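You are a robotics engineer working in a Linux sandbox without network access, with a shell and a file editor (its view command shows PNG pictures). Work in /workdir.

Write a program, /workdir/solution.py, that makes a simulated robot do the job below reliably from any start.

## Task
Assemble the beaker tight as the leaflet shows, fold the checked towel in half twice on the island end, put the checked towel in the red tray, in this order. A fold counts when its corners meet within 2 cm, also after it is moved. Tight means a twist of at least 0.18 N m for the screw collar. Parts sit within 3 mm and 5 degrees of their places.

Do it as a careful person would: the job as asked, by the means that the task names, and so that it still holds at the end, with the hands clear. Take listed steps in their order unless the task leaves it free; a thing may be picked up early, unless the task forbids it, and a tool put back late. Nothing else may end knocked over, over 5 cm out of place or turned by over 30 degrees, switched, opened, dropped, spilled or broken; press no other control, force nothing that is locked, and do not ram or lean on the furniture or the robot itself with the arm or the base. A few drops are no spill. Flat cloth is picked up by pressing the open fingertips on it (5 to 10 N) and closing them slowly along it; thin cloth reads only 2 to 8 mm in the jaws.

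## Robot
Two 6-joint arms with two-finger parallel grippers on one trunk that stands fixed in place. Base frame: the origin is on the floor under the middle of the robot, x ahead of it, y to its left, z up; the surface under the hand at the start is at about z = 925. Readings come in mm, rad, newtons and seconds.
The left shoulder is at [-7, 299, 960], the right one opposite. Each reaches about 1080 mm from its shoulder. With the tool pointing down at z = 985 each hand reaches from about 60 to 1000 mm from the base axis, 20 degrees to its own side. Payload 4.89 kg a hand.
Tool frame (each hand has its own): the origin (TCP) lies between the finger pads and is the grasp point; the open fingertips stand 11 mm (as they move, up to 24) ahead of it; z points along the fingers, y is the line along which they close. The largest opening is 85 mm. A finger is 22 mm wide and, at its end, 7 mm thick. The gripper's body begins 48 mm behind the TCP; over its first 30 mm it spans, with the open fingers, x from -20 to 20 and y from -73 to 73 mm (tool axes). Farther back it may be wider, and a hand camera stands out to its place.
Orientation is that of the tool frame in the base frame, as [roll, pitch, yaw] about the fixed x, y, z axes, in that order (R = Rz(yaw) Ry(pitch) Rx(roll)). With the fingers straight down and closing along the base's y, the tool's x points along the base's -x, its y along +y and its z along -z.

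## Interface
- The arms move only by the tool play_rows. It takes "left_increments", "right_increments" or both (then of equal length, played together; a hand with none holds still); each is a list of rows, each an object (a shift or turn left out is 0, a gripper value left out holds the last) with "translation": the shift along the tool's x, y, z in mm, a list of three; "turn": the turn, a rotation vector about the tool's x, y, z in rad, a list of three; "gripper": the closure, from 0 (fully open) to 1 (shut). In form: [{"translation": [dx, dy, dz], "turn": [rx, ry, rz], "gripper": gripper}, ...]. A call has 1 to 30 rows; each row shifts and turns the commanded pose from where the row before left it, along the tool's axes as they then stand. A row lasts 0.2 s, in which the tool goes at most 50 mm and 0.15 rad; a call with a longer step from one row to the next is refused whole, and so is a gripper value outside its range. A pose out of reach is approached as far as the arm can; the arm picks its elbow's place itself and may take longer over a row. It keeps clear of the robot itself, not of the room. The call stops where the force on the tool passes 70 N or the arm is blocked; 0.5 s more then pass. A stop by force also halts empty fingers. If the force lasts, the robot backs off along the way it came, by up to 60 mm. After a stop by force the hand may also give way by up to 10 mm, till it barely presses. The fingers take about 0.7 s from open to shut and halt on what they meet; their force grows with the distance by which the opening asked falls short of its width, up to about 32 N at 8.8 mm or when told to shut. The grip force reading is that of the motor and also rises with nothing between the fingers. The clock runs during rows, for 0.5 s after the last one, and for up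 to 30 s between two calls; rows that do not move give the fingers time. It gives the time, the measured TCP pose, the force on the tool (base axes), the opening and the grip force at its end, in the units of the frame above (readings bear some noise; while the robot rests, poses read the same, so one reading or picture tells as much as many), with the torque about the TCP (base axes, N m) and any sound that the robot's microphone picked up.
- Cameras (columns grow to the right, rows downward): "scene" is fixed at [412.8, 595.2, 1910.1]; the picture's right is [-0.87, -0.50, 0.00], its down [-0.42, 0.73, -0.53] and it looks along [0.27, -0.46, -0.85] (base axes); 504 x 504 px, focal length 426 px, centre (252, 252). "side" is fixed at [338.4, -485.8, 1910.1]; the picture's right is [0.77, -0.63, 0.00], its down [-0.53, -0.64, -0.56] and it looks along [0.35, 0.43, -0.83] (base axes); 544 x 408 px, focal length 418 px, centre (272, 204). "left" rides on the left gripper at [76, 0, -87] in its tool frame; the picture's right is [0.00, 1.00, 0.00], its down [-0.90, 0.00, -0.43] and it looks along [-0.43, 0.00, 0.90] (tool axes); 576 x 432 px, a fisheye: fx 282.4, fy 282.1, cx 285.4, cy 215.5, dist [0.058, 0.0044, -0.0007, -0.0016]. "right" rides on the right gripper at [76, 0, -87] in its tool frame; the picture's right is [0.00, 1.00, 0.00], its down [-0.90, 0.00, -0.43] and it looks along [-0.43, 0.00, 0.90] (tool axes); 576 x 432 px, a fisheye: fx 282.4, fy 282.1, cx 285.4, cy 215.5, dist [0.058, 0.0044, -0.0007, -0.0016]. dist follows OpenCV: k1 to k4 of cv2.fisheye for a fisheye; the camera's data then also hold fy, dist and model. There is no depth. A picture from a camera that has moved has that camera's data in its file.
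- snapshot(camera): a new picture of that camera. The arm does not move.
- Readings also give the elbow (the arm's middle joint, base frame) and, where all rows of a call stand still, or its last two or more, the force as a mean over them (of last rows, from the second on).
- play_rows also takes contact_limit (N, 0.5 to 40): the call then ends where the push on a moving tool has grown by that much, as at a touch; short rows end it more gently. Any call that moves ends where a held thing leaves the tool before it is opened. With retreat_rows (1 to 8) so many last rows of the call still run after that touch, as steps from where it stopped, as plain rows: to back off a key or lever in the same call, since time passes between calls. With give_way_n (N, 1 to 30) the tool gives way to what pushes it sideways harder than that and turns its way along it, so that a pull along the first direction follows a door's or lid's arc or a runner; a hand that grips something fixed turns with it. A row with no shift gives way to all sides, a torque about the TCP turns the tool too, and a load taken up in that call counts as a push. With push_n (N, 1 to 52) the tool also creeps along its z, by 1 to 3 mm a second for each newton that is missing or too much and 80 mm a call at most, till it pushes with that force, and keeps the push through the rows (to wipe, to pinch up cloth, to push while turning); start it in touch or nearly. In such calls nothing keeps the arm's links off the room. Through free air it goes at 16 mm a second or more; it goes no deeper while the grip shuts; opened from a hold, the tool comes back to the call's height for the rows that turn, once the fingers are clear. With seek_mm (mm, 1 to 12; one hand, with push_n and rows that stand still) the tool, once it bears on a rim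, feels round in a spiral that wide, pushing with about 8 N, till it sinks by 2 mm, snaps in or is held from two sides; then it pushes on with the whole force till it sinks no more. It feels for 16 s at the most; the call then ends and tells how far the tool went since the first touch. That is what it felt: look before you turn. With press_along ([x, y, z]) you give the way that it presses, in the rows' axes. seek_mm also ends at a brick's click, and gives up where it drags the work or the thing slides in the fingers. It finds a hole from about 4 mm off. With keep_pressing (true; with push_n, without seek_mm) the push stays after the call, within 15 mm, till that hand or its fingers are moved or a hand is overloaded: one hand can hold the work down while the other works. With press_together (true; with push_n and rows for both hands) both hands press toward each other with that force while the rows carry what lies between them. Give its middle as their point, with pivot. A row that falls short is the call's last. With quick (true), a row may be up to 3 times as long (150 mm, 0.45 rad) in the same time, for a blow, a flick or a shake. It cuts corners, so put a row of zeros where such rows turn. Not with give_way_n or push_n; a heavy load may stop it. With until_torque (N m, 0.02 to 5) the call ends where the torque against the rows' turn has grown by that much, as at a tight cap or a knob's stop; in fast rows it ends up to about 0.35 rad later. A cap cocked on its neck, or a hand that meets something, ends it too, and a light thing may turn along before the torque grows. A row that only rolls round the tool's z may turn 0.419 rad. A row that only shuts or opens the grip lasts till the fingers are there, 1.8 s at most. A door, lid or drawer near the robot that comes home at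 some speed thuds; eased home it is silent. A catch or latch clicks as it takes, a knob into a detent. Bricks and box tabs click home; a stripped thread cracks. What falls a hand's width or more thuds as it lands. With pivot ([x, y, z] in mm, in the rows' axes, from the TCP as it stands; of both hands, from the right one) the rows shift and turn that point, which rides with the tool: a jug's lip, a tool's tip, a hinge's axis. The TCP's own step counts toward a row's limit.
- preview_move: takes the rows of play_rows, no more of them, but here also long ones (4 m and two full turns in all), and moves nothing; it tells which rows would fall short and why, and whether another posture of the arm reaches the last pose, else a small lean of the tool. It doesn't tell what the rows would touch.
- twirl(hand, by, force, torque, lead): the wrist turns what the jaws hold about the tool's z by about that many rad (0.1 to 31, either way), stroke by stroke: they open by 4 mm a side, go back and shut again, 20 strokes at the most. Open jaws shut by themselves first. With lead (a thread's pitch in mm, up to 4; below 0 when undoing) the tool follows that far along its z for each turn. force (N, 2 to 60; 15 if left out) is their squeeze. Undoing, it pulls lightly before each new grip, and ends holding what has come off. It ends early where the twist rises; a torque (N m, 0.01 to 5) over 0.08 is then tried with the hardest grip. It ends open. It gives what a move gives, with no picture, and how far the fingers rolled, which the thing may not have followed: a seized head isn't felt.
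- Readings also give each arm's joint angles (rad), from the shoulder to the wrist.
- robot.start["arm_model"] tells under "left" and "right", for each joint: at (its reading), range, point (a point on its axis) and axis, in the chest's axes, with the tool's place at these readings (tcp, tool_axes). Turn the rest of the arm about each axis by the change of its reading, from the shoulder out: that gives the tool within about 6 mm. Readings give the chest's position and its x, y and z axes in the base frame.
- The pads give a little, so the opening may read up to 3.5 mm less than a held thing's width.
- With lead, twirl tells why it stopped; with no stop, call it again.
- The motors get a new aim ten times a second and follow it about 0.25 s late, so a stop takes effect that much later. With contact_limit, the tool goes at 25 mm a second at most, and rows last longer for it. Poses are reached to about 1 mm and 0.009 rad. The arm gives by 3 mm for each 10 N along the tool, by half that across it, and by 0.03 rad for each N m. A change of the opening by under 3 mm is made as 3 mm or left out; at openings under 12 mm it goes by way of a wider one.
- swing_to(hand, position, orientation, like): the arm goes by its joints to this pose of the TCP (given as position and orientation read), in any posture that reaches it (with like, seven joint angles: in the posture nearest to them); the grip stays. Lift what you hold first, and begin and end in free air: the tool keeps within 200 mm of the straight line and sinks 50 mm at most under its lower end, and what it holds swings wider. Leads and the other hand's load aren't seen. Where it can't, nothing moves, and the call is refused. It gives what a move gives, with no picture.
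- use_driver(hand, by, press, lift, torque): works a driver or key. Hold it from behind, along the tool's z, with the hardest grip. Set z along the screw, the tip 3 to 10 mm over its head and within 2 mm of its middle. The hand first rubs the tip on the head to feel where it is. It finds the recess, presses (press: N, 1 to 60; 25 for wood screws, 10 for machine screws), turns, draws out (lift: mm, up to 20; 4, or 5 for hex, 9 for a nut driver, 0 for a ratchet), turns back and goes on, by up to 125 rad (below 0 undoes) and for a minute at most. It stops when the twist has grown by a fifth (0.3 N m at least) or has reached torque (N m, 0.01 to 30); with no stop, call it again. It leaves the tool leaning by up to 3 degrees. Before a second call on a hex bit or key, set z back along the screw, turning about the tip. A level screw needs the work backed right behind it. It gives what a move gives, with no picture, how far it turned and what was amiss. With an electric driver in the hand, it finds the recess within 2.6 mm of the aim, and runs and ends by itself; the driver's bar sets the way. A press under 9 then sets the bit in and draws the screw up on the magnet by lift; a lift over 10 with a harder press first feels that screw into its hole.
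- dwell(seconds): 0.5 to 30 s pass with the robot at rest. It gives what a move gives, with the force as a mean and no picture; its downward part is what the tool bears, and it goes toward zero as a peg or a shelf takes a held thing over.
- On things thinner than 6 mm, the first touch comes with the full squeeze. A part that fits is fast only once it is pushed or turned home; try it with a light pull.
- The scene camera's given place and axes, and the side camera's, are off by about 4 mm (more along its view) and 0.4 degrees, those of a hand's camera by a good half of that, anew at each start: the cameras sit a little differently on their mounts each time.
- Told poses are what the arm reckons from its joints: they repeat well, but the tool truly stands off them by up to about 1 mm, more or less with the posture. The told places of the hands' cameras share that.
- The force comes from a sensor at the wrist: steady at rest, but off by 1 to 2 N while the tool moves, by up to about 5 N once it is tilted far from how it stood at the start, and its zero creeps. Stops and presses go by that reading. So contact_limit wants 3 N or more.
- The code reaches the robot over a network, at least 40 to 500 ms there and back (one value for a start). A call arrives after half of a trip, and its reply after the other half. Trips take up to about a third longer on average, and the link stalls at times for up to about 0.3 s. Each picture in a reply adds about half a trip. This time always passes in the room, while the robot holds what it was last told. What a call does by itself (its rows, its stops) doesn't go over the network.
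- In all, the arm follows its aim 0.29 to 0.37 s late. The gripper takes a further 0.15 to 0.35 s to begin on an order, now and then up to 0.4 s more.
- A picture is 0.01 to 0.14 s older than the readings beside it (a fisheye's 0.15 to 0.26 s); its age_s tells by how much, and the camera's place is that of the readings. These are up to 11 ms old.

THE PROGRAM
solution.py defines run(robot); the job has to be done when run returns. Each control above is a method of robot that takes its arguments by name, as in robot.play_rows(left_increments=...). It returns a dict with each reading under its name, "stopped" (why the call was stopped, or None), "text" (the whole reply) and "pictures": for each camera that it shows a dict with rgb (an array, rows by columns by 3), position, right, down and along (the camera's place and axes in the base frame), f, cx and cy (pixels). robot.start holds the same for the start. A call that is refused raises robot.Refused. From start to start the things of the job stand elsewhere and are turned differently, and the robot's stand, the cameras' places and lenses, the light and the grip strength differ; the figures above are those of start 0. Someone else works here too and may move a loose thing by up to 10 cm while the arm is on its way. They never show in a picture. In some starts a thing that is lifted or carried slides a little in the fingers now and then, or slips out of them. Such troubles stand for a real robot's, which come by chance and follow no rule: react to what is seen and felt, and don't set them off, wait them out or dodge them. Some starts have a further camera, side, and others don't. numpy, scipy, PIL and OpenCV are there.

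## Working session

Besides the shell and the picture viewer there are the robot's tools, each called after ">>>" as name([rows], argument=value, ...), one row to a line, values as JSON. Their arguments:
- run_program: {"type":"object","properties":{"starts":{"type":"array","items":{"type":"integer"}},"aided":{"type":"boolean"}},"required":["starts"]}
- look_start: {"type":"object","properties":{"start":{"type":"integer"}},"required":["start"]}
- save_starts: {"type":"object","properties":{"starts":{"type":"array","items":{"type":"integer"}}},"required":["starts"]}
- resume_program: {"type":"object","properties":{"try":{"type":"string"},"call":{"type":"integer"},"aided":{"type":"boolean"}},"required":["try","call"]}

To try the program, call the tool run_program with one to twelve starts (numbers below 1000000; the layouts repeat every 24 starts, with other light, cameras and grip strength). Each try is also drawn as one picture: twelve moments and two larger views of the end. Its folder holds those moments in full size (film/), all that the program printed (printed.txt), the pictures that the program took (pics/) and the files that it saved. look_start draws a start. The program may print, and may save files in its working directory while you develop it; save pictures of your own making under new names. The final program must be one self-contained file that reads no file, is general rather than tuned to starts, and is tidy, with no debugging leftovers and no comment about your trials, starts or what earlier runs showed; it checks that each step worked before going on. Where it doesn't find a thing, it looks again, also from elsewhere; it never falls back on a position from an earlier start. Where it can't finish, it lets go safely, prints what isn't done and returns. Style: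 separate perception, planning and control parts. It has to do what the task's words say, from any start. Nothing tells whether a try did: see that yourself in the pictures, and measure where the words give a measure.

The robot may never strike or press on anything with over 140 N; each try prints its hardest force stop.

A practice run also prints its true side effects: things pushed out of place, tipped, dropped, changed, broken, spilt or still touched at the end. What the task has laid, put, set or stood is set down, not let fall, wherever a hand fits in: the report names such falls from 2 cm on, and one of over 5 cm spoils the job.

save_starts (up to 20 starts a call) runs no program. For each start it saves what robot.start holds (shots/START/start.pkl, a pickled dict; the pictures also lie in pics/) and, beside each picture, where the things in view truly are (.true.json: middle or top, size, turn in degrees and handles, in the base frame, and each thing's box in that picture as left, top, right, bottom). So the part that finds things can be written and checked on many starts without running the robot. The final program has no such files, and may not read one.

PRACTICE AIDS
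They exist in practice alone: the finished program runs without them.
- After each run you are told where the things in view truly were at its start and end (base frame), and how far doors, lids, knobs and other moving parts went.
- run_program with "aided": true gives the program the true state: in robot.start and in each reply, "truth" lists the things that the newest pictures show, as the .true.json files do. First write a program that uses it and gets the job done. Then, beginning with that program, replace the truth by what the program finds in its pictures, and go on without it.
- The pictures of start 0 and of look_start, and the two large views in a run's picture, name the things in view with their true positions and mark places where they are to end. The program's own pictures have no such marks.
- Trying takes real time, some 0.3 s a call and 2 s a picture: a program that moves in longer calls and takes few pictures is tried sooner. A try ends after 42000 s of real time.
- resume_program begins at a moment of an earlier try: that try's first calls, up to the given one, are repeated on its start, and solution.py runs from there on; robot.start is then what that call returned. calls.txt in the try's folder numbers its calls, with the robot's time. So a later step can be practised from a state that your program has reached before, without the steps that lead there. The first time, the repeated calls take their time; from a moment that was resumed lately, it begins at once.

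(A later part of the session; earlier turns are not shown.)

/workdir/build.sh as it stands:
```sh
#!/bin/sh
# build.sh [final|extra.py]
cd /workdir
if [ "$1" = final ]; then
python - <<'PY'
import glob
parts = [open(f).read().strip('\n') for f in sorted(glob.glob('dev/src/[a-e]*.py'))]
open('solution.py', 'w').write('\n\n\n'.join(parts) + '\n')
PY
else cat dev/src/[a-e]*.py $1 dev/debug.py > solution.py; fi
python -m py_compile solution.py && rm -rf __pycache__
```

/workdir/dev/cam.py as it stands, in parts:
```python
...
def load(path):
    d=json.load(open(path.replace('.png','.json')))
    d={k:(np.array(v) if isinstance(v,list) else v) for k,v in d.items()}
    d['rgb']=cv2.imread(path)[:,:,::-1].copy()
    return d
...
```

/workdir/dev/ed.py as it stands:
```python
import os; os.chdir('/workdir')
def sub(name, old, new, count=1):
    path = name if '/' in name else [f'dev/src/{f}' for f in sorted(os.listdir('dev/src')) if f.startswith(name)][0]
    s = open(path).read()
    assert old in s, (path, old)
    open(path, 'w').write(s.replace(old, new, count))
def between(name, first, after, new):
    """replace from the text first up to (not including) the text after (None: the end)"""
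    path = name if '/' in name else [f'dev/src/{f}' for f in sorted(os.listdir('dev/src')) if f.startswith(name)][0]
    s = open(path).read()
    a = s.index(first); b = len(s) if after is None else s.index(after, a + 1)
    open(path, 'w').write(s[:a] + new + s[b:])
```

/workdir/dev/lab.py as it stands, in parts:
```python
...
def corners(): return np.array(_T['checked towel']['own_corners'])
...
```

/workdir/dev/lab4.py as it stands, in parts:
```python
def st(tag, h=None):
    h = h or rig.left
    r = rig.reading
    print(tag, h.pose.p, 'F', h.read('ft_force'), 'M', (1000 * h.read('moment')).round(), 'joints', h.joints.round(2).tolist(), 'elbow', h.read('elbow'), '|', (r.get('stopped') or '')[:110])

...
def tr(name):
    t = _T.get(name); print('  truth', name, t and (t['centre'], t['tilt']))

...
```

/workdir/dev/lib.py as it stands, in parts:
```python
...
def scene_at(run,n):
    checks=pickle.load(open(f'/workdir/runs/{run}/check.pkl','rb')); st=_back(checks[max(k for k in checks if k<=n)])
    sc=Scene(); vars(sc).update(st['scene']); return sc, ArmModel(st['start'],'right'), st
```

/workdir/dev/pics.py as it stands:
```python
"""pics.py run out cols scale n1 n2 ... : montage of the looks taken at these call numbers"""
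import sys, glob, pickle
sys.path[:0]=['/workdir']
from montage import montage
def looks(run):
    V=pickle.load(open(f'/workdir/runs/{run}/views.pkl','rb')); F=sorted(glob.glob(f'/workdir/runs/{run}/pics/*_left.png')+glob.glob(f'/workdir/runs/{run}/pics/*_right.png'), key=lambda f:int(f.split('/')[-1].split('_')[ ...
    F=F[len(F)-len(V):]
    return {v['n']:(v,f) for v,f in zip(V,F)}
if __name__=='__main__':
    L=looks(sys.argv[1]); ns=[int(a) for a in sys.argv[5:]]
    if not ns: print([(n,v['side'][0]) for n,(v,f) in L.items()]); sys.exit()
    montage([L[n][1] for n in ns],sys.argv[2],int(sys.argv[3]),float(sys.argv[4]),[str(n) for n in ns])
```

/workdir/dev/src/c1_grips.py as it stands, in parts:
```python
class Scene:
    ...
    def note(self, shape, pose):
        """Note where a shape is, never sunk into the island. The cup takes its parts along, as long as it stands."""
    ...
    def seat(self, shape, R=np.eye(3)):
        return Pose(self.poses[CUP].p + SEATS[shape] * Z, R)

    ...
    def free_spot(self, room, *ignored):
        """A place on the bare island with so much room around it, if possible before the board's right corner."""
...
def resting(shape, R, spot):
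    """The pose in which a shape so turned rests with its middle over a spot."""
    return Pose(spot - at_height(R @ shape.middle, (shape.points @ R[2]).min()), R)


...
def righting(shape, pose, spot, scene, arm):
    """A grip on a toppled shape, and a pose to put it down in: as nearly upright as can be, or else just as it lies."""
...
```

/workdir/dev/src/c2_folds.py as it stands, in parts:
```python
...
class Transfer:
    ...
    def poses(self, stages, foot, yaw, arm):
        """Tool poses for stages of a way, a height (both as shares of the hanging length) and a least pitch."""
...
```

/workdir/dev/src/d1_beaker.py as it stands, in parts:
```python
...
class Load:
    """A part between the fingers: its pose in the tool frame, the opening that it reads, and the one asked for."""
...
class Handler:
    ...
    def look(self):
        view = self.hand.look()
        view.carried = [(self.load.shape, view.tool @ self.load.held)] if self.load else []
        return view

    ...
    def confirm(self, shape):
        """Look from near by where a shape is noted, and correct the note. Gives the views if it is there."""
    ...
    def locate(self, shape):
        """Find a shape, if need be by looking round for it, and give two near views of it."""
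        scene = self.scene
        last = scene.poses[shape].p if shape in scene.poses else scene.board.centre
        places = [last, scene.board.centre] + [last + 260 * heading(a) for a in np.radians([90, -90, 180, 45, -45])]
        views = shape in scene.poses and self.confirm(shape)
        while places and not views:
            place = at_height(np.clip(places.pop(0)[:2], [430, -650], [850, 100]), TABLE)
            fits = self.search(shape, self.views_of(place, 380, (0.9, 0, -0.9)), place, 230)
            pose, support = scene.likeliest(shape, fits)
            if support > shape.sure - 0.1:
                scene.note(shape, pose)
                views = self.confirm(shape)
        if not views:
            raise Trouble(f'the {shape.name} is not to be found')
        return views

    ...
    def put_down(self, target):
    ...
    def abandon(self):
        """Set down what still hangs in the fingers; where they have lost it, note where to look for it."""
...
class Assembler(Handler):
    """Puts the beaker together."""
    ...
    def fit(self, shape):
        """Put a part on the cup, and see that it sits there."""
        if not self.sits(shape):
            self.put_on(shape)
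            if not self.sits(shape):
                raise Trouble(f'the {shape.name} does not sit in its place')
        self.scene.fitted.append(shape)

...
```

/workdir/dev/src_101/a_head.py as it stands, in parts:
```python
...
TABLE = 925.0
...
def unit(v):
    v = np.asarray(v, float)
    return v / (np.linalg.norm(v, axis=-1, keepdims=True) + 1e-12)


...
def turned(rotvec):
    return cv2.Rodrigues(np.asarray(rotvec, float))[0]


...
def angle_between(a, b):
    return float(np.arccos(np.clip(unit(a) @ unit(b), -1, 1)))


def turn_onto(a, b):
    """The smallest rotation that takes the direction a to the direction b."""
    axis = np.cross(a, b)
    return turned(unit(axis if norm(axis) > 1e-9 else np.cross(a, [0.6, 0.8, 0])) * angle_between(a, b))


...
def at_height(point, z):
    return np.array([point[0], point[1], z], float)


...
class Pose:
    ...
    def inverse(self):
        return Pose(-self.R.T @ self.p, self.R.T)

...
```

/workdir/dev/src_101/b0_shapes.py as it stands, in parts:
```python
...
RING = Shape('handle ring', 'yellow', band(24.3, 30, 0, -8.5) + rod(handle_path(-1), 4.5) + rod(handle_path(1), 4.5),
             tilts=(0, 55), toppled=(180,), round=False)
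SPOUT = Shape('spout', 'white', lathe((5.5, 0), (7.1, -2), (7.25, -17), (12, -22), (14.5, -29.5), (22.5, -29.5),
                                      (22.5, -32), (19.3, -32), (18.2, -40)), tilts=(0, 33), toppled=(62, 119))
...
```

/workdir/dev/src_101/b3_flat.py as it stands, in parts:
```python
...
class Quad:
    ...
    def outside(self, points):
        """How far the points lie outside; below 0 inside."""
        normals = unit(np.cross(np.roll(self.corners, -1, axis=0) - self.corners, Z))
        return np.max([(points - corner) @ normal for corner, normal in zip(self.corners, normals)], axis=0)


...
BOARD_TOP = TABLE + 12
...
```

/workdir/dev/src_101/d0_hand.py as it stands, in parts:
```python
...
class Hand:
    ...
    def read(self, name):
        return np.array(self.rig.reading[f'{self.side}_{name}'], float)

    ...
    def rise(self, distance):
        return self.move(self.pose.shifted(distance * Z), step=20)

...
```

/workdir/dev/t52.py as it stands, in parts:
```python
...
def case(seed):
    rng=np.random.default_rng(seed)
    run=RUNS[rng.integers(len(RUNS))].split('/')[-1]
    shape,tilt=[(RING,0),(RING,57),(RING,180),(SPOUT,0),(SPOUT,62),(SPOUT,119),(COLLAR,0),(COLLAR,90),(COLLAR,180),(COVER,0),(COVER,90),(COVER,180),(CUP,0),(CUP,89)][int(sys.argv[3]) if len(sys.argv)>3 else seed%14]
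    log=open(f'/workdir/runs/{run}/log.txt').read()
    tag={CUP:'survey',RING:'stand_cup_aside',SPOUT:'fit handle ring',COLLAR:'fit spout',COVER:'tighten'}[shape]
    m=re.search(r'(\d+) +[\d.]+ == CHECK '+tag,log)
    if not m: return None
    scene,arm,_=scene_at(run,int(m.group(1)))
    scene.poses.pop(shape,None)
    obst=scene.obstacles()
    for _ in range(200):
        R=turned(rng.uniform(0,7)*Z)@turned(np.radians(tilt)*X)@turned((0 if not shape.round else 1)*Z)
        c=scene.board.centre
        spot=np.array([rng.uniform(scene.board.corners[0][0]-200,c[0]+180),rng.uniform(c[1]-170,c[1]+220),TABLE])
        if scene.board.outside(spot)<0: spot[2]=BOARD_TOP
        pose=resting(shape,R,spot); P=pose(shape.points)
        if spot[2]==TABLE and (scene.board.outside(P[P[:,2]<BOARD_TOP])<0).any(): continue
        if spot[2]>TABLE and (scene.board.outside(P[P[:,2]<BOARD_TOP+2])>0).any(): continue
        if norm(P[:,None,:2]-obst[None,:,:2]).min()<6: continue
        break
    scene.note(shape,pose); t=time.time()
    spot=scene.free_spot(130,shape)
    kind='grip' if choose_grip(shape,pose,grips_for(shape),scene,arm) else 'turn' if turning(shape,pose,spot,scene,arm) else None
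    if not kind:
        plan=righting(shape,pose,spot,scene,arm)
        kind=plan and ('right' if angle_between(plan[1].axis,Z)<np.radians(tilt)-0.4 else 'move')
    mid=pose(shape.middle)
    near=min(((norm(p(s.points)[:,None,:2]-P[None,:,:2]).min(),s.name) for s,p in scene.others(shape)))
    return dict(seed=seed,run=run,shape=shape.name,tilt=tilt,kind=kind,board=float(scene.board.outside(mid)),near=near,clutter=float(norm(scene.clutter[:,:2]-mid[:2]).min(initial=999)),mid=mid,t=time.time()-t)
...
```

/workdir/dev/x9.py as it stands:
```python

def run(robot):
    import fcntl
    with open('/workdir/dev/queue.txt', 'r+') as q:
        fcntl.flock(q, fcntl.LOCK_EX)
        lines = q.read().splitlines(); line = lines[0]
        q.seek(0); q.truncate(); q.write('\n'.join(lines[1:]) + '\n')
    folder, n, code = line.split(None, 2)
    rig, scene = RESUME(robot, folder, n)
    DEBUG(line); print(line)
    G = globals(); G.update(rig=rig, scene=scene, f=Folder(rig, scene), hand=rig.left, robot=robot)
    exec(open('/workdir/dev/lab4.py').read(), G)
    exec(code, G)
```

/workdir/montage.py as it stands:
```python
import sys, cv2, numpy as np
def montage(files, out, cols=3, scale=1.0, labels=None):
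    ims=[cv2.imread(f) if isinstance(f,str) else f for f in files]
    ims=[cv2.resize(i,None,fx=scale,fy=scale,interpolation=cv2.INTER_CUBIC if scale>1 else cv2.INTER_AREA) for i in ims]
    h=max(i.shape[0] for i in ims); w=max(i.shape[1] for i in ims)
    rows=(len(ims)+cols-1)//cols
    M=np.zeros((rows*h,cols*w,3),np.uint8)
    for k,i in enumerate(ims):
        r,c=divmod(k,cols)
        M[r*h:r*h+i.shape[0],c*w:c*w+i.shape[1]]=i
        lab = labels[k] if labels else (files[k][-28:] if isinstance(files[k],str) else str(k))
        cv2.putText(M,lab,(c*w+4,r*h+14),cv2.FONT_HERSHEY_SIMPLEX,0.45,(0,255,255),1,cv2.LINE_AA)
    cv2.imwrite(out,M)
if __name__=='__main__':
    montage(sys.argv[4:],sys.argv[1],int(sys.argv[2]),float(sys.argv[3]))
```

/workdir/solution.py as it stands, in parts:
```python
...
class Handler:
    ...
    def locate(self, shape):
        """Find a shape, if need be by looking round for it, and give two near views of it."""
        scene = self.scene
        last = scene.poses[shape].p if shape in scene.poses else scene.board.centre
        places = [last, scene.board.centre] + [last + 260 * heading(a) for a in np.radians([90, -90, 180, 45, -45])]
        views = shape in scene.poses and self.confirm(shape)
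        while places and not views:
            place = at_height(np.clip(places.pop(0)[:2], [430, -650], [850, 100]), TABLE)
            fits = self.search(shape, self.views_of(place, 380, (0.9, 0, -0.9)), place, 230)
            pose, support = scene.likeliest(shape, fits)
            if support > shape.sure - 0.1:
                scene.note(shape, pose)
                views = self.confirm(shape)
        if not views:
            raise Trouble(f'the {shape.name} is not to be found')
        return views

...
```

>>> resume_program(try="101_start231", call=187, aided=true)

```text
start 231: the program ran to its end; ended at 439 s after 43 calls; force stops 0; side effects: none; picture: runs/109_start231/film.png
truly, at the start (base frame, mm): beaker cup middle [677.0, -374.0, 990.0], turned -51.0 degrees; handle ring middle [872.0, -432.0, 941.0], turned -87.0 degrees; spout middle [860.0, -302.0, 951.0], turned -96.0 degrees; screw collar middle [560.0, -458.0, 948.0], turned 105.0 degrees; spout cover middle [695.0, -466.0, 959.0], turned 135.0 degrees; checked towel middle [730.0, -34.0, 926.0], its own corners [[600.0, 184.0, 926.0], [562.0, -226.0, 926.0], [860.0, -253.0, 926.0], [896.0, 156.0, 926.0]], 100% lying open; island end top [640.0, -162.0, 925.0], turned -90.0 degrees; tray top [725.0, 301.0, 929.0], turned -94.0 degrees
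truly, at the end (base frame, mm): beaker cup middle [424.0, -491.0, 978.0], turned -46.0 degrees; handle ring middle [424.0, -491.0, 993.0], turned 1.0 degrees; spout middle [424.0, -491.0, 1044.0], turned -139.0 degrees; screw collar middle [560.0, -458.0, 948.0], turned 105.0 degrees; spout cover middle [695.0, -466.0, 959.0], turned 135.0 degrees; checked towel middle [730.0, -34.0, 926.0], its own corners [[600.0, 184.0, 926.0], [562.0, -226.0, 926.0], [860.0, -253.0, 926.0], [896.0, 156.0, 926.0]], 100% lying open; island end top [640.0, -162.0, 925.0], turned -90.0 degrees; tray top [725.0, 301.0, 929.0], turned -94.0 degrees; orange t-shirt middle [661.0, -639.0, 955.0], its own corners (two of the hem, then the upper outer ends) [[629.0, -650.0, 934.0], [655.0, -657.0, 926.0], [719.0, -725.0, 926.0], [634.0, -539.0, 927.0]], the middle of its top edge [705.0, -622.0, 927.0], 21% lying open; drying board middle [690.0, -374.0, 957.0], turned -90.0 degrees; red tray middle [725.0, 301.0, 942.0], turned -94.0 degrees
102_start231 187 go_on_beaker(Load(SPOUT,Pose(np.zeros(3)),44.7,0))
```

>>> resume_program(try="101_start231", call=194, aided=true)

```text
start 231: the program ran to its end; ended at 602 s after 110 calls; force stops 1, the hardest at 95 N; side effects: none; picture: runs/110_start231/film.png
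truly, at the start (base frame, mm): beaker cup middle [677.0, -374.0, 990.0], turned -51.0 degrees; handle ring middle [872.0, -432.0, 941.0], turned -87.0 degrees; spout middle [860.0, -302.0, 951.0], turned -96.0 degrees; screw collar middle [560.0, -458.0, 948.0], turned 105.0 degrees; spout cover middle [695.0, -466.0, 959.0], turned 135.0 degrees; checked towel middle [730.0, -34.0, 926.0], its own corners [[600.0, 184.0, 926.0], [562.0, -226.0, 926.0], [860.0, -253.0, 926.0], [896.0, 156.0, 926.0]], 100% lying open; island end top [640.0, -162.0, 925.0], turned -90.0 degrees; tray top [725.0, 301.0, 929.0], turned -94.0 degrees
truly, at the end (base frame, mm): beaker cup middle [424.0, -491.0, 978.0], turned -46.0 degrees; handle ring middle [424.0, -491.0, 993.0], turned 1.0 degrees; spout middle [423.0, -490.0, 1044.0], turned -142.0 degrees; screw collar middle [560.0, -458.0, 948.0], turned 105.0 degrees; spout cover middle [695.0, -466.0, 959.0], turned 135.0 degrees; checked towel middle [730.0, -34.0, 926.0], its own corners [[600.0, 184.0, 926.0], [562.0, -226.0, 926.0], [860.0, -253.0, 926.0], [896.0, 156.0, 926.0]], 100% lying open; island end top [640.0, -162.0, 925.0], turned -90.0 degrees; tray top [725.0, 301.0, 929.0], turned -94.0 degrees; orange t-shirt middle [661.0, -639.0, 955.0], its own corners (two of the hem, then the upper outer ends) [[629.0, -650.0, 934.0], [655.0, -657.0, 926.0], [719.0, -725.0, 926.0], [634.0, -539.0, 927.0]], the middle of its top edge [705.0, -622.0, 927.0], 21% lying open; drying board middle [690.0, -374.0, 957.0], turned -90.0 degrees; red tray middle [725.0, 301.0, 942.0], turned -94.0 degrees
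truly, parts that move: island top drawer slides from 0 (shut) to 428 (open) mm: 0 at the start, 0 to 0 on the way, 0 at the end
102_start231 194 go_on_beaker()
```

```bash
cd /workdir; cut -c1-190 runs/110_start231/log.txt | grep -v "  search" | head -50; cat runs/108_start228/log.txt | cut -c1-160 | head -12
```

```text
 194  374.2 102_start231 194 go_on_beaker()
 210  405.3   follow spout [ 701.4 -660.4  930.3] tilt 121 0.21 0.21 err [ 344.5 -331.4   -4.3] truetilt 0
 227  445.6   follow spout [ 688.3 -657.4  935.8] tilt 117 0.24 0.24 err [ 335.4 -328.4   -0.2] truetilt 0
 243  482.1   follow spout [786.8 162.5 929.3] tilt 120 0.17 0.17 err [432.8 457.7  -5.7] truetilt 0
 270  542.2   follow spout [ 358.1 -312.8  964.9] tilt 0 0.88 0.88 err [ 0.1 -0.8 -0.1] truetilt 0
 275  552.4   support spout 0.87 err [ 0.3 -0.7 -0.1] truetilt 0
 283  562.5   held spout 0.58 moved [-0.   0.1 -0.8] [ 0.   0.2 -0. ] err [ 0.3 -0.6 -0.1] truetilt 0
 283  562.5 take spout opening 14.70 lean 0.30 Fz -0.70
 286  567.4   held spout 0.60 moved [0.  0.1 0.3] [-0.   0.9 -0. ] err [-0.3 -0.4 -0.1] truetilt 0
 286  567.4   support cup 0.58 err [-0.7 -0.   0.5] truetilt 0
 289  571.1   held spout 0.67 moved [0.  0.1 0.3] [-0.   1.4 -0. ] err [ 0.  -0.1 -0.2] truetilt 0
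 289  571.1   support cup 0.33 err [-0.7  0.1  0.5] truetilt 0
 293  577.5   lowered -0.02
 295  581.0   released; Fz -0.70
 304  601.2   follow cup [ 423.9 -490.8 1030.4] tilt 0 0.45 0.45 err [-0.1  0.2 -1.1] truetilt 0
 304  601.2   sits spout 0.79 off [-0.5  0.9 -0.7] tilt 0.00 err [ 0.4 -0.2 -0.7] truetilt 0
 304  601.2 == CHECK fit spout
 304  601.2 end; real s 240.71
 417  890.8 102_start228 417 recover()
 432  928.2   tray [300.6 217.3] err [-9.9 -4.7]
 436  940.5 survey folds 2 [[313, -119], [499, 2], [408, 128], [230, 11]] size [217.  155.2] fill 0.99 stray 0 whole True 2.00
 436  940.5     true [241, 11, 920] [[-1, 1, 1], [-6, -2, 2], [-5, -3, 11]] d03 2 d12 9 max 12 top 942.0
 436  940.5 == CHECK towel
 441  948.4   towel 2 [[316, -120], [492, -2], [410, 129], [233, 5]] size [213.6 152. ] fill 0.99 stray 0 whole False
 441  948.4 at edge 273.00 [233.2   5.5 933. ] true [241, 11, 920] [[-1, 1, 1], [-6, -2, 2], [-5, -3, 11]] d03 2 d12 9 max 12 top 942.0
 450  973.1 faces 5.30 [1.9 1.4 7.5]
 451  974.9   carry 4.40 [268.1   6.2  26.3]
 452  981.3   carry 4.40 [456.5   5.3 286.7]
 455  989.3   tray [294. 210.] err [-4. -2.]
 457 1000.2   carry 4.80 [582.2 439.2  13.7]
```

View /workdir/runs/110_start231/film.png

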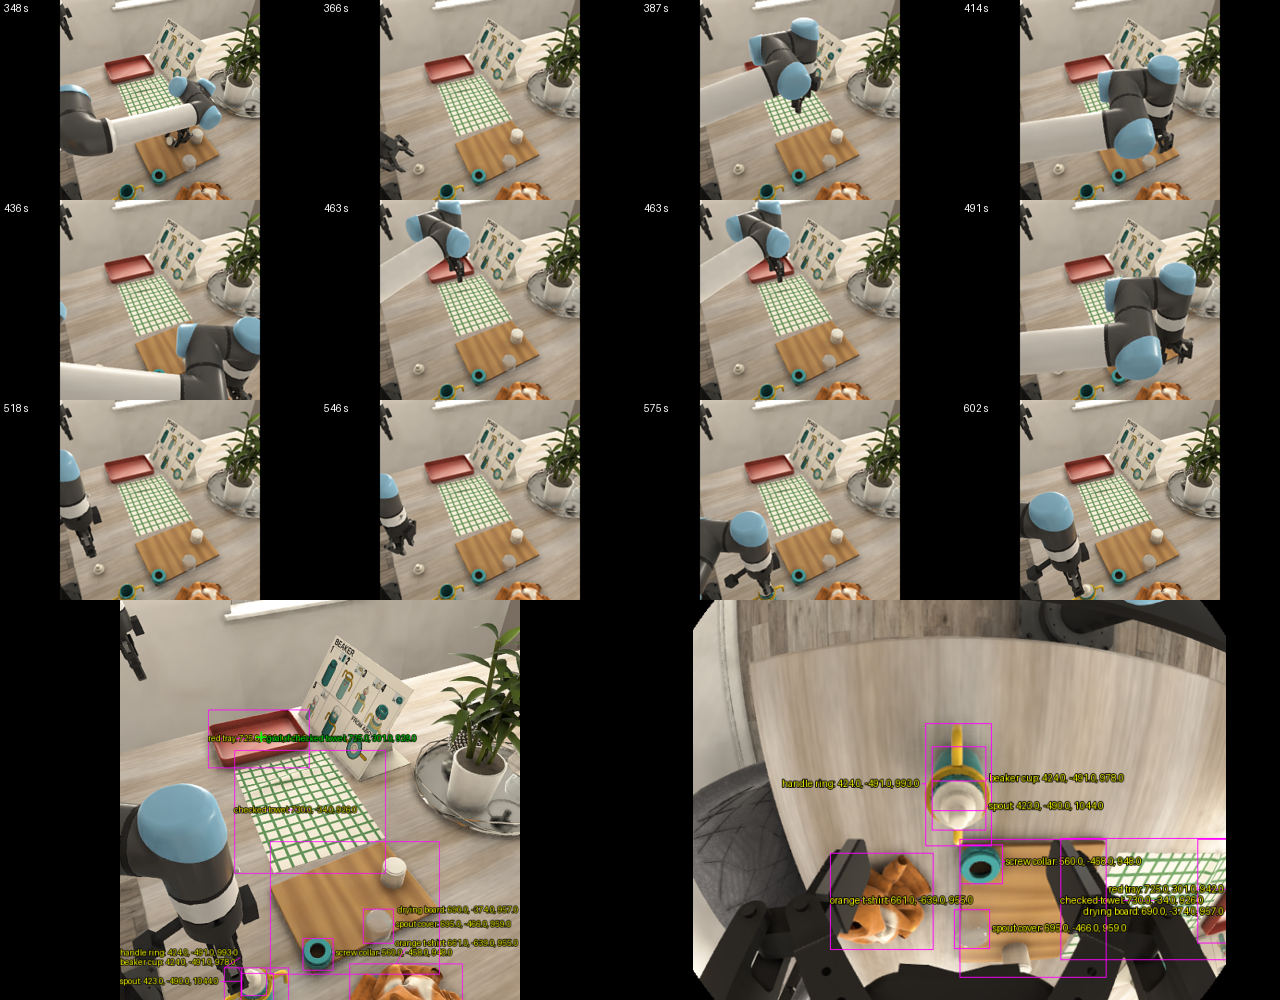

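```bash
cd /workdir && cat >> dev/lab4.py <<'E'

def at_board_edge():
    job = Assembler(rig.right, scene); job.cup_aside = True; h = rig.right
    scene.poses.pop(SPOUT, None); scene.poses[RING] = scene.seat(RING); scene.fitted = [RING]
    h.rise(18); h.look(); t = _T['spout']
    pose = Pose(np.array(t['centre']), turn_onto(Z, unit([0.87, 0.1, -0.485]))) @ Pose(-SPOUT.middle)
    job.load = Load(SPOUT, h.pose.inverse() @ pose, h.opening, 0)
    near = (scene.board.corners[0] + scene.board.corners[3]) / 2
    try: job.put_down(resting(SPOUT, turned((np.pi - 0.115) * Z) @ pose.R, at_height(near - 21 * X, TABLE)))
    except Trouble as e: print('setup', e); job.abandon()
    h.rise(60); h.look(); tr('spout'); print('board', scene.board.outside(np.array(_T['spout']['centre'])))
    for k in range(4):
        try: return job.fit(SPOUT)
        except Trouble as e: print('trouble', e)
E
printf "102_start231 183 at_board_edge()\n" > dev/queue.txt
```

```text
(no output)
```

>>> resume_program(try="101_start231", call=183, aided=true)

```text
start 231: the program ran to its end; ended at 505 s after 86 calls; force stops 0; side effects: none; picture: runs/111_start231/film.png
truly, at the start (base frame, mm): beaker cup middle [677.0, -374.0, 990.0], turned -51.0 degrees; handle ring middle [872.0, -432.0, 941.0], turned -87.0 degrees; spout middle [860.0, -302.0, 951.0], turned -96.0 degrees; screw collar middle [560.0, -458.0, 948.0], turned 105.0 degrees; spout cover middle [695.0, -466.0, 959.0], turned 135.0 degrees; checked towel middle [730.0, -34.0, 926.0], its own corners [[600.0, 184.0, 926.0], [562.0, -226.0, 926.0], [860.0, -253.0, 926.0], [896.0, 156.0, 926.0]], 100% lying open; island end top [640.0, -162.0, 925.0], turned -90.0 degrees; tray top [725.0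, 301.0, 929.0], turned -94.0 degrees
truly, at the end (base frame, mm): beaker cup middle [424.0, -491.0, 978.0], turned -46.0 degrees; handle ring middle [423.0, -491.0, 993.0], turned 1.0 degrees; spout middle [423.0, -490.0, 1044.0], turned 88.0 degrees; screw collar middle [560.0, -458.0, 948.0], turned 105.0 degrees; spout cover middle [695.0, -466.0, 959.0], turned 135.0 degrees; checked towel middle [730.0, -34.0, 926.0], its own corners [[600.0, 184.0, 926.0], [562.0, -226.0, 926.0], [860.0, -253.0, 926.0], [896.0, 156.0, 926.0]], 100% lying open; island end top [640.0, -162.0, 925.0], turned -90.0 degrees; tray top [725.0, 301.0, 929.0], turned -94.0 degrees; orange t-shirt middle [661.0, -639.0, 955.0], its own corners (two of the hem, then the upper outer ends) [[629.0, -650.0, 934.0], [655.0, -657.0, 926.0], [719.0, -725.0, 926.0], [634.0, -539.0, 927.0]], the middle of its top edge [705.0, -622.0, 927.0], 21% lying open; drying board middle [690.0, -374.0, 957.0], turned -90.0 degrees; red tray middle [725.0, 301.0, 942.0], turned -94.0 degrees
102_start231 183 at_board_edge()
  truth spout ([508.0, -367.0, 940.0], 119)
board 27.34192838001426
```

```bash
cd /workdir && cut -c1-170 runs/111_start231/log.txt | grep -v "  search" | head -30
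cat > dev/t53.py <<'E'
exec(open('/workdir/dev/lib.py').read())
scene,arm,_=scene_at('102_start231',50)
scene.poses[RING]=scene.seat(RING); scene.fitted=[RING]
for x in (505,510,513,516):
  out=[]
  for yaw in np.arange(0,360,30):
    R=turned(np.radians(yaw)*Z)@turned(np.radians(119)*Y)
    pose=resting(SPOUT,R,np.array([x,-361,TABLE])); P=pose(SPOUT.points)
    if (scene.board.outside(P[P[:,2]<BOARD_TOP])<-3).any(): out.append('  -  '); continue
    scene.note(SPOUT,pose); plan=righting(SPOUT,pose,scene.free_spot(130,SPOUT),scene,arm)
    out.append('NONE ' if not plan else '%3.0f/%.1f'%(np.degrees(angle_between(plan[1].axis,Z)),plan[0].cost))
  print(x,'%.0f'%scene.board.outside(pose(SPOUT.middle)),*out)
E
python dev/t53.py
```

```text
 183  349.8 102_start231 183 at_board_edge()
 190  364.5   held spout 0.71 moved [-1.4  0.1  2. ] [-0.  -2.4  0. ] err [ 0.7  0.5 -2. ] truetilt 119
 194  370.1   lowered 8.08
 196  373.4   released; Fz -0.30
 196  373.4 put down [ 496.8 -372.8  930.3] tilt 119
 207  395.0   follow spout [ 491.1 -368.4  929.9] tilt 119 0.72 0.72 err [ 0.4  0.3 -0.3] truetilt 119
 212  407.9   support spout 0.51 err [0.3 0.4 0.1] truetilt 119
 220  419.3   held spout 0.33 moved [ 0.2 -0.1  0.2] [ 0.   0.1 -0. ] err [ 0.3 -0.5 -0.3] truetilt 119
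 220  419.3 take spout opening 44.30 lean 40.51 Fz -0.80
 224  428.8   held spout 0.53 moved [ 0.1 -0.   0. ] [-0.   0.3 -0. ] err [ 0.8  0.3 -0.2] truetilt 33
 228  435.2   lowered -0.73
 230  438.5   released; Fz -0.70
 230  438.5 put down [ 413.3 -327.5  968.4] tilt 33
 237  451.7   follow spout [ 422.2 -332.6  963.6] tilt 33 0.52 0.37 err [-6.9 -1.9  1.8] truetilt 0
 242  461.5   support spout 0.89 err [ 0.5 -0.8 -0.7] truetilt 0
 249  470.5   held spout 0.57 moved [ 0.  -0.  -0.2] [0.  0.6 0. ] err [ 0.6  0.1 -0.1] truetilt 0
 249  470.5 take spout opening 14.70 lean 0.19 Fz -0.70
 252  474.8   held spout 0.63 moved [ 0.1 -0.1  0.3] [-0.   1.4  0. ] err [ 0.4 -0.2 -0.6] truetilt 0
 252  474.8   support cup 0.58 err [-0.8  0.3  0.5] truetilt 0
 255  478.5   held spout 0.65 moved [ 0.1 -0.1  0.3] [-0.   1.6  0. ] err [ 0.6  0.2 -0.7] truetilt 0
 255  478.5   support cup 0.32 err [-0.8  0.2  0.5] truetilt 0
 259  484.9   lowered -0.52
 261  488.2   released; Fz -0.60
 269  504.9   follow cup [ 423.8 -491.  1030.4] tilt 0 0.43 0.43 err [-0.2 -0.  -1.1] truetilt 0
 269  504.9   sits spout 0.80 off [-0.6  0.5 -0.4] tilt 0.00 err [ 0.1 -0.8 -0.4] truetilt 0
 269  504.9 == CHECK fit spout
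 269  504.9 end; real s 176.01
505 30  33/0.8  33/0.8  62/0.8  73/2.5  50/0.8  33/0.8  33/0.8  45/0.8  56/2.0  73/2.5  62/0.8  33/0.8
510 25  33/0.8  33/0.8  62/0.8  73/2.5  39/2.0  33/0.8  33/0.8  45/0.8  56/2.0  73/2.5  62/0.8  33/0.8
513 22  33/0.8  33/0.8  62/0.8  73/2.5  73/2.5   -     -     -    73/2.5  73/2.5  62/0.8  33/0.8
516 19  33/0.8  33/0.8  73/2.5  73/2.5   -     -     -     -     -    73/2.5  73/2.5  33/0.8
```

```bash
cd /workdir && python - <<'E'
s=open('dev/t52.py').read()
s=s.replace("else 'move')\n","else 'move')\n        if plan and plan[0].cost>=2: kind+=' shallow'\n")
open('dev/t52.py','w').write(s)
E
time OMP_NUM_THREADS=1 OPENBLAS_NUM_THREADS=1 timeout 570 python dev/t52.py 560 2
```

```text
('handle ring', 0) {'grip': 40}
('handle ring', 57) {'grip': 34, 'turn': 6}
('handle ring', 180) {'right': 40}
('spout', 0) {'grip': 36}
('spout', 62) {'grip': 32, 'right': 2}
('spout', 119) {'right': 30, 'move shallow': 1, None: 2, 'right shallow': 2}
('screw collar', 0) {'grip': 38}
('screw collar', 90) {'right': 38, 'move': 1}
('screw collar', 180) {'right': 33}
('cover', 0) {'grip': 38}
('cover', 90) {'right': 34}
('cover', 180) {'right': 36}
('cup', 0) {'grip': 40}
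('cup', 89) {'right': 39, 'right shallow': 1}
215 spout 119 [ 945. -233.  940.] board 40 near 128 post clutter 353 8s
313 spout 119 [ 509. -503.  940.] board 27 near 13 screw collar clutter 87 0s
real	4m3.127s
user	7m56.031s
sys	0m4.172s
```

```bash
cd /workdir && python - <<'E'
exec(open('/workdir/dev/ed.py').read())
sub('d1','''        views = shape in scene.poses and self.confirm(shape)
''','''        places += [np.array([x, 100, TABLE]) for x in (480, 780)]
        views = shape in scene.poses and self.confirm(shape)
''')
E
cat >> dev/lab4.py <<'E'

def hunt():
    job = Assembler(rig.right, scene); job.cup_aside = True
    scene.note(RING, resting(RING, np.eye(3), np.array([445., -300, TABLE])))
    try: job.locate(RING)
    except Trouble as e: print('trouble', e)
    st('right', rig.right); st('left', rig.left)
E
printf "102_start231 99 hunt()\n" > dev/queue.txt; ./build.sh dev/x9.py
```

```text
(no output)
```

>>> resume_program(try="102_start231", call=99, aided=true)

```text
start 231: the program ran to its end; ended at 365 s after 93 calls; force stops 0; side effects: du ring on the floor; picture: runs/112_start231/film.png
truly, at the start (base frame, mm): beaker cup middle [677.0, -374.0, 990.0], turned -51.0 degrees; handle ring middle [872.0, -432.0, 941.0], turned -87.0 degrees; spout middle [860.0, -302.0, 951.0], turned -96.0 degrees; screw collar middle [560.0, -458.0, 948.0], turned 105.0 degrees; spout cover middle [695.0, -466.0, 959.0], turned 135.0 degrees; checked towel middle [730.0, -34.0, 926.0], its own corners [[600.0, 184.0, 926.0], [562.0, -226.0, 926.0], [860.0, -253.0, 926.0], [896.0, 156.0, 926.0]], 100% lying open; island end top [640.0, -162.0, 925.0], turned -90.0 degrees; tray top [725.0, 301.0, 929.0], turned -94.0 degrees
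truly, at the end (base frame, mm): beaker cup middle [424.0, -491.0, 978.0], turned -51.0 degrees; handle ring middle [338.0, -37.0, 16.0], turned -52.0 degrees; spout middle [860.0, -302.0, 951.0], turned -96.0 degrees; screw collar middle [560.0, -458.0, 948.0], turned 105.0 degrees; spout cover middle [695.0, -466.0, 959.0], turned 135.0 degrees; checked towel middle [730.0, -34.0, 926.0], its own corners [[600.0, 184.0, 926.0], [562.0, -226.0, 926.0], [860.0, -253.0, 926.0], [896.0, 156.0, 926.0]], 100% lying open; island end top [640.0, -162.0, 925.0], turned -90.0 degrees; tray top [725.0, 301.0, 929.0], turned -94.0 degrees; red tray middle [725.0, 301.0, 942.0], turned -94.0 degrees; island top drawer middle [705.0, 186.0, 764.0], slid to 0.0 (shut 0.0, open 428.0); beaker leaflet middle [1007.0, 178.0, 1058.0], turned -90.0 degrees
truly, parts that move: island top drawer slides from 0 (shut) to 428 (open) mm: 0 at the start, 0 to 0 on the way, 0 at the end
102_start231 99 hunt()
trouble the handle ring is not to be found
right [ 615.9  162.4 1138.6] F [-0.2 -0.6  0.1] M [120. -50.   0.] joints [0.76, 0.69, 0.76, 1.66, 1.98, 1.08] elbow [ 252. -228. 1287.] | 
left [ 430.3  330.  1230.6] F [-0.5  0.6 -0.1] M [ -90. -100.  -10.] joints [-0.13, -0.38, 1.69, 1.46, 1.55, -0.13] elbow [ -96.   392.1 1354. ] |
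```

View /workdir/runs/112_start231/film.png

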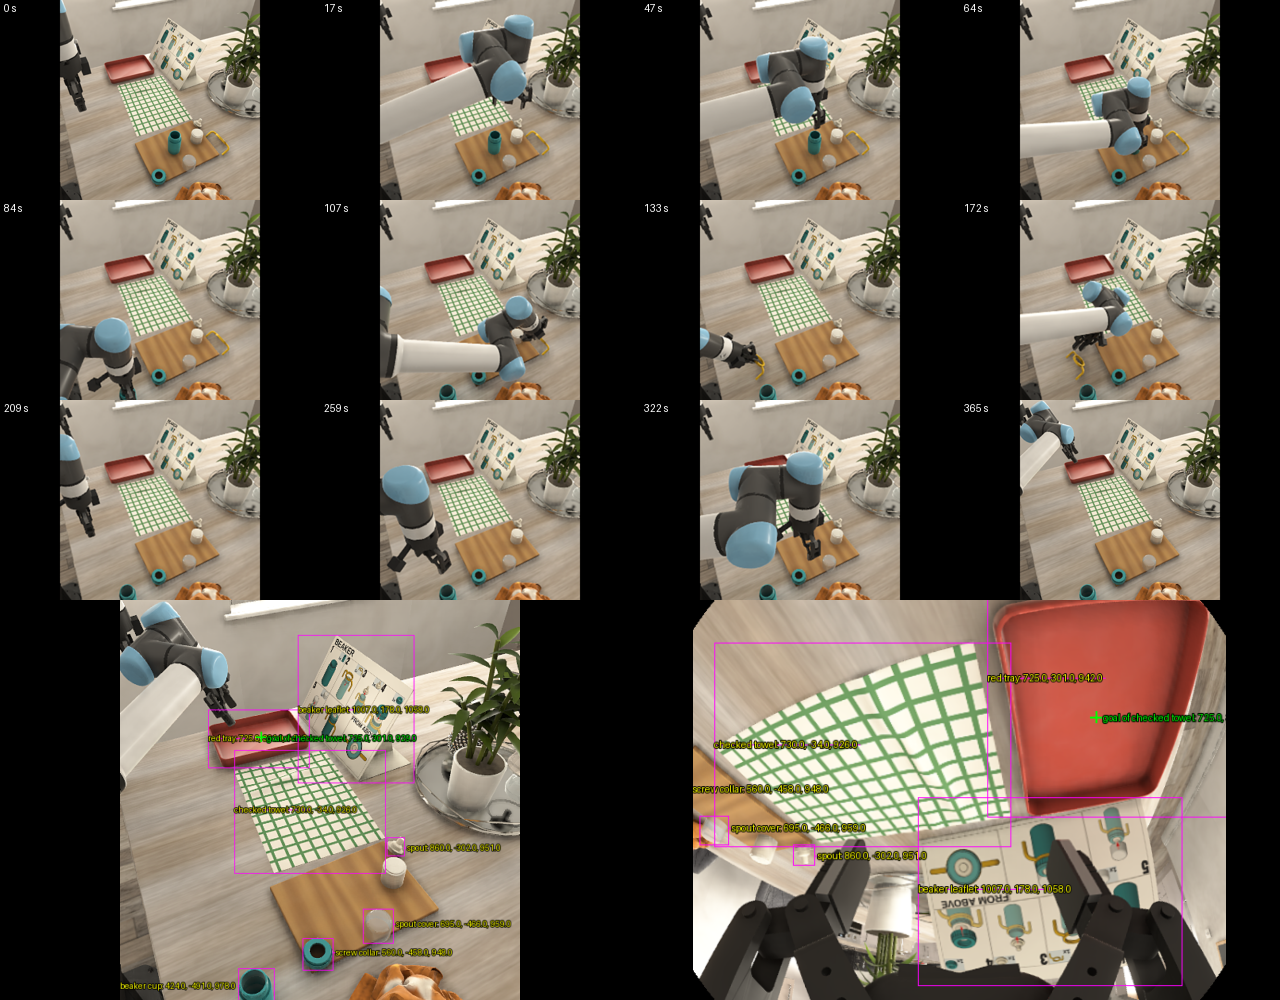

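```bash
cd /workdir && grep -c '!!' runs/112_start231/log.txt; python - <<'E'
import pickle,numpy as np
V=pickle.load(open('runs/112_start231/views.pkl','rb'))
for v in V[-7:]: print(v['n'],v['tool'][0].round(),v['tool'][1][:,2].round(2),v['tool'][1][:,0].round(2))
E
```

```text
0
173 [ 588. -431. 1195.] [ 0. -0. -1.] [-0.62  0.78 -0.  ]
177 [ 439.   49. 1195.] [-0.  0. -1.] [-0.62 -0.79 -0.  ]
180 [ 414.  101. 1195.] [ 0.   -0.01 -1.  ] [-1.  0. -0.]
183 [ 440.  152. 1195.] [-0.  0. -1.] [-0.62  0.78  0.  ]
186 [ 714.   18. 1181.] [ 0.09  0.12 -0.99] [-0.62 -0.77 -0.15]
189 [ 638.  101. 1163.] [ 0.3   0.   -0.96] [-0.96 -0.01 -0.3 ]
192 [ 616.  162. 1139.] [ 0.41 -0.16 -0.9 ] [-0.84  0.32 -0.44]
```

```bash
cd /workdir && python - <<'E'
exec(open('/workdir/dev/ed.py').read())
sub('d1','np.array([x, 100, TABLE]) for x in (480, 780)','np.array([x, 50, TABLE]) for x in (480, 780)')
sub('d1','[430, -650], [850, 100])','[430, -650], [850, 50])')
E
./build.sh final && awk 'length>120' solution.py; cp solution.py dev/final_113.py; rm -rf dev/src_113; cp -r dev/src dev/src_113; diff dev/final_101.py solution.py
```

```text
946,947c946,947
<     slants = np.arange(-1.2, 1.25, 0.1)
<     for (width, point, cost), line, sign, slant, deeper in product(WAISTS[shape], lines, (1, -1), slants, (5, 0)):
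---
>     slants, depths = np.arange(-1.2, 1.25, 0.1), {5: 0, 0: 0.3, -3: 2}
>     for (width, point, cost), line, sign, slant, deeper in product(WAISTS[shape], lines, (1, -1), slants, depths):
951c951
<             yield Grip(tool, tool, width, width + 14, cost + 0.3 * (deeper == 0))
---
>             yield Grip(tool, tool, width, width + 14, cost + depths[deeper])
1163c1163
< OVERHANG = 40.0
---
> OVERHANG = 42.0
1453a1454
>         places += [np.array([x, 50, TABLE]) for x in (480, 780)]
1456c1457
<             place = at_height(np.clip(places.pop(0)[:2], [430, -650], [850, 100]), TABLE)
---
>             place = at_height(np.clip(places.pop(0)[:2], [430, -650], [850, 50]), TABLE)
1560c1561,1565
<         if load and self.hand.opening > load.asked + 1:
---
>         if not load:
>             return
>         # A stop halts empty fingers where they are, so their opening tells something only once they close again.
>         self.hand.set_opening(load.asked)
>         if self.hand.opening > load.asked + 1:
1562c1567
<         elif load:
---
>         else:
1851a1857,1863
>     def look_over(self, place):
>         """Look at the folded towel from near by, with the left hand turned so that the island's edge shows too."""
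>         if self.rig.right.pose.p[1] > -350:
>             self.park(self.rig.right)
>         self.go(self.rig.left, Pose(at_height(place, TABLE) + [-30, -40, 170], pointing_down(np.pi / 2)))
>         return self.rig.left.look()
> 
1858a1871,1872
>             if towel and not towel.whole and towel.centre[0] < 520:
>                 towel = find_towel(views + [self.look_over(towel.centre)])
2027d2040
<             poses = sliding(centre, edge_place(centre, self.edge), turn)
2029,2030c2042,2043
<                 self.go(hand, poses[0].shifted(130 * Z))
<             view = hand.look()
---
>                 self.go(hand, sliding(centre, edge_place(centre, self.edge), turn)[0].shifted(130 * Z))
>             view = hand.look() if abs(turn) > 0.5 else self.look_over(centre)
2044d2056
<             self.go(hand, Pose(goal + [-30, -40, 170], pointing_down(np.pi / 2)))
2050,2051c2062,2063
<         hold = np.array([self.edge - 3, corner[1], TABLE + 2])
<         before, under = (by_faces(hold + offset, 0, pitch, WIDEST) for offset in ([-62, 0, -32], [0, 0, -44]))
---
>         hold = np.array([self.edge - 5, corner[1], TABLE + 2])
>         before, under = (by_faces(hold + offset, 0, pitch, WIDEST) for offset in ([-62, 0, -32], [-4, 0, -44]))
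```

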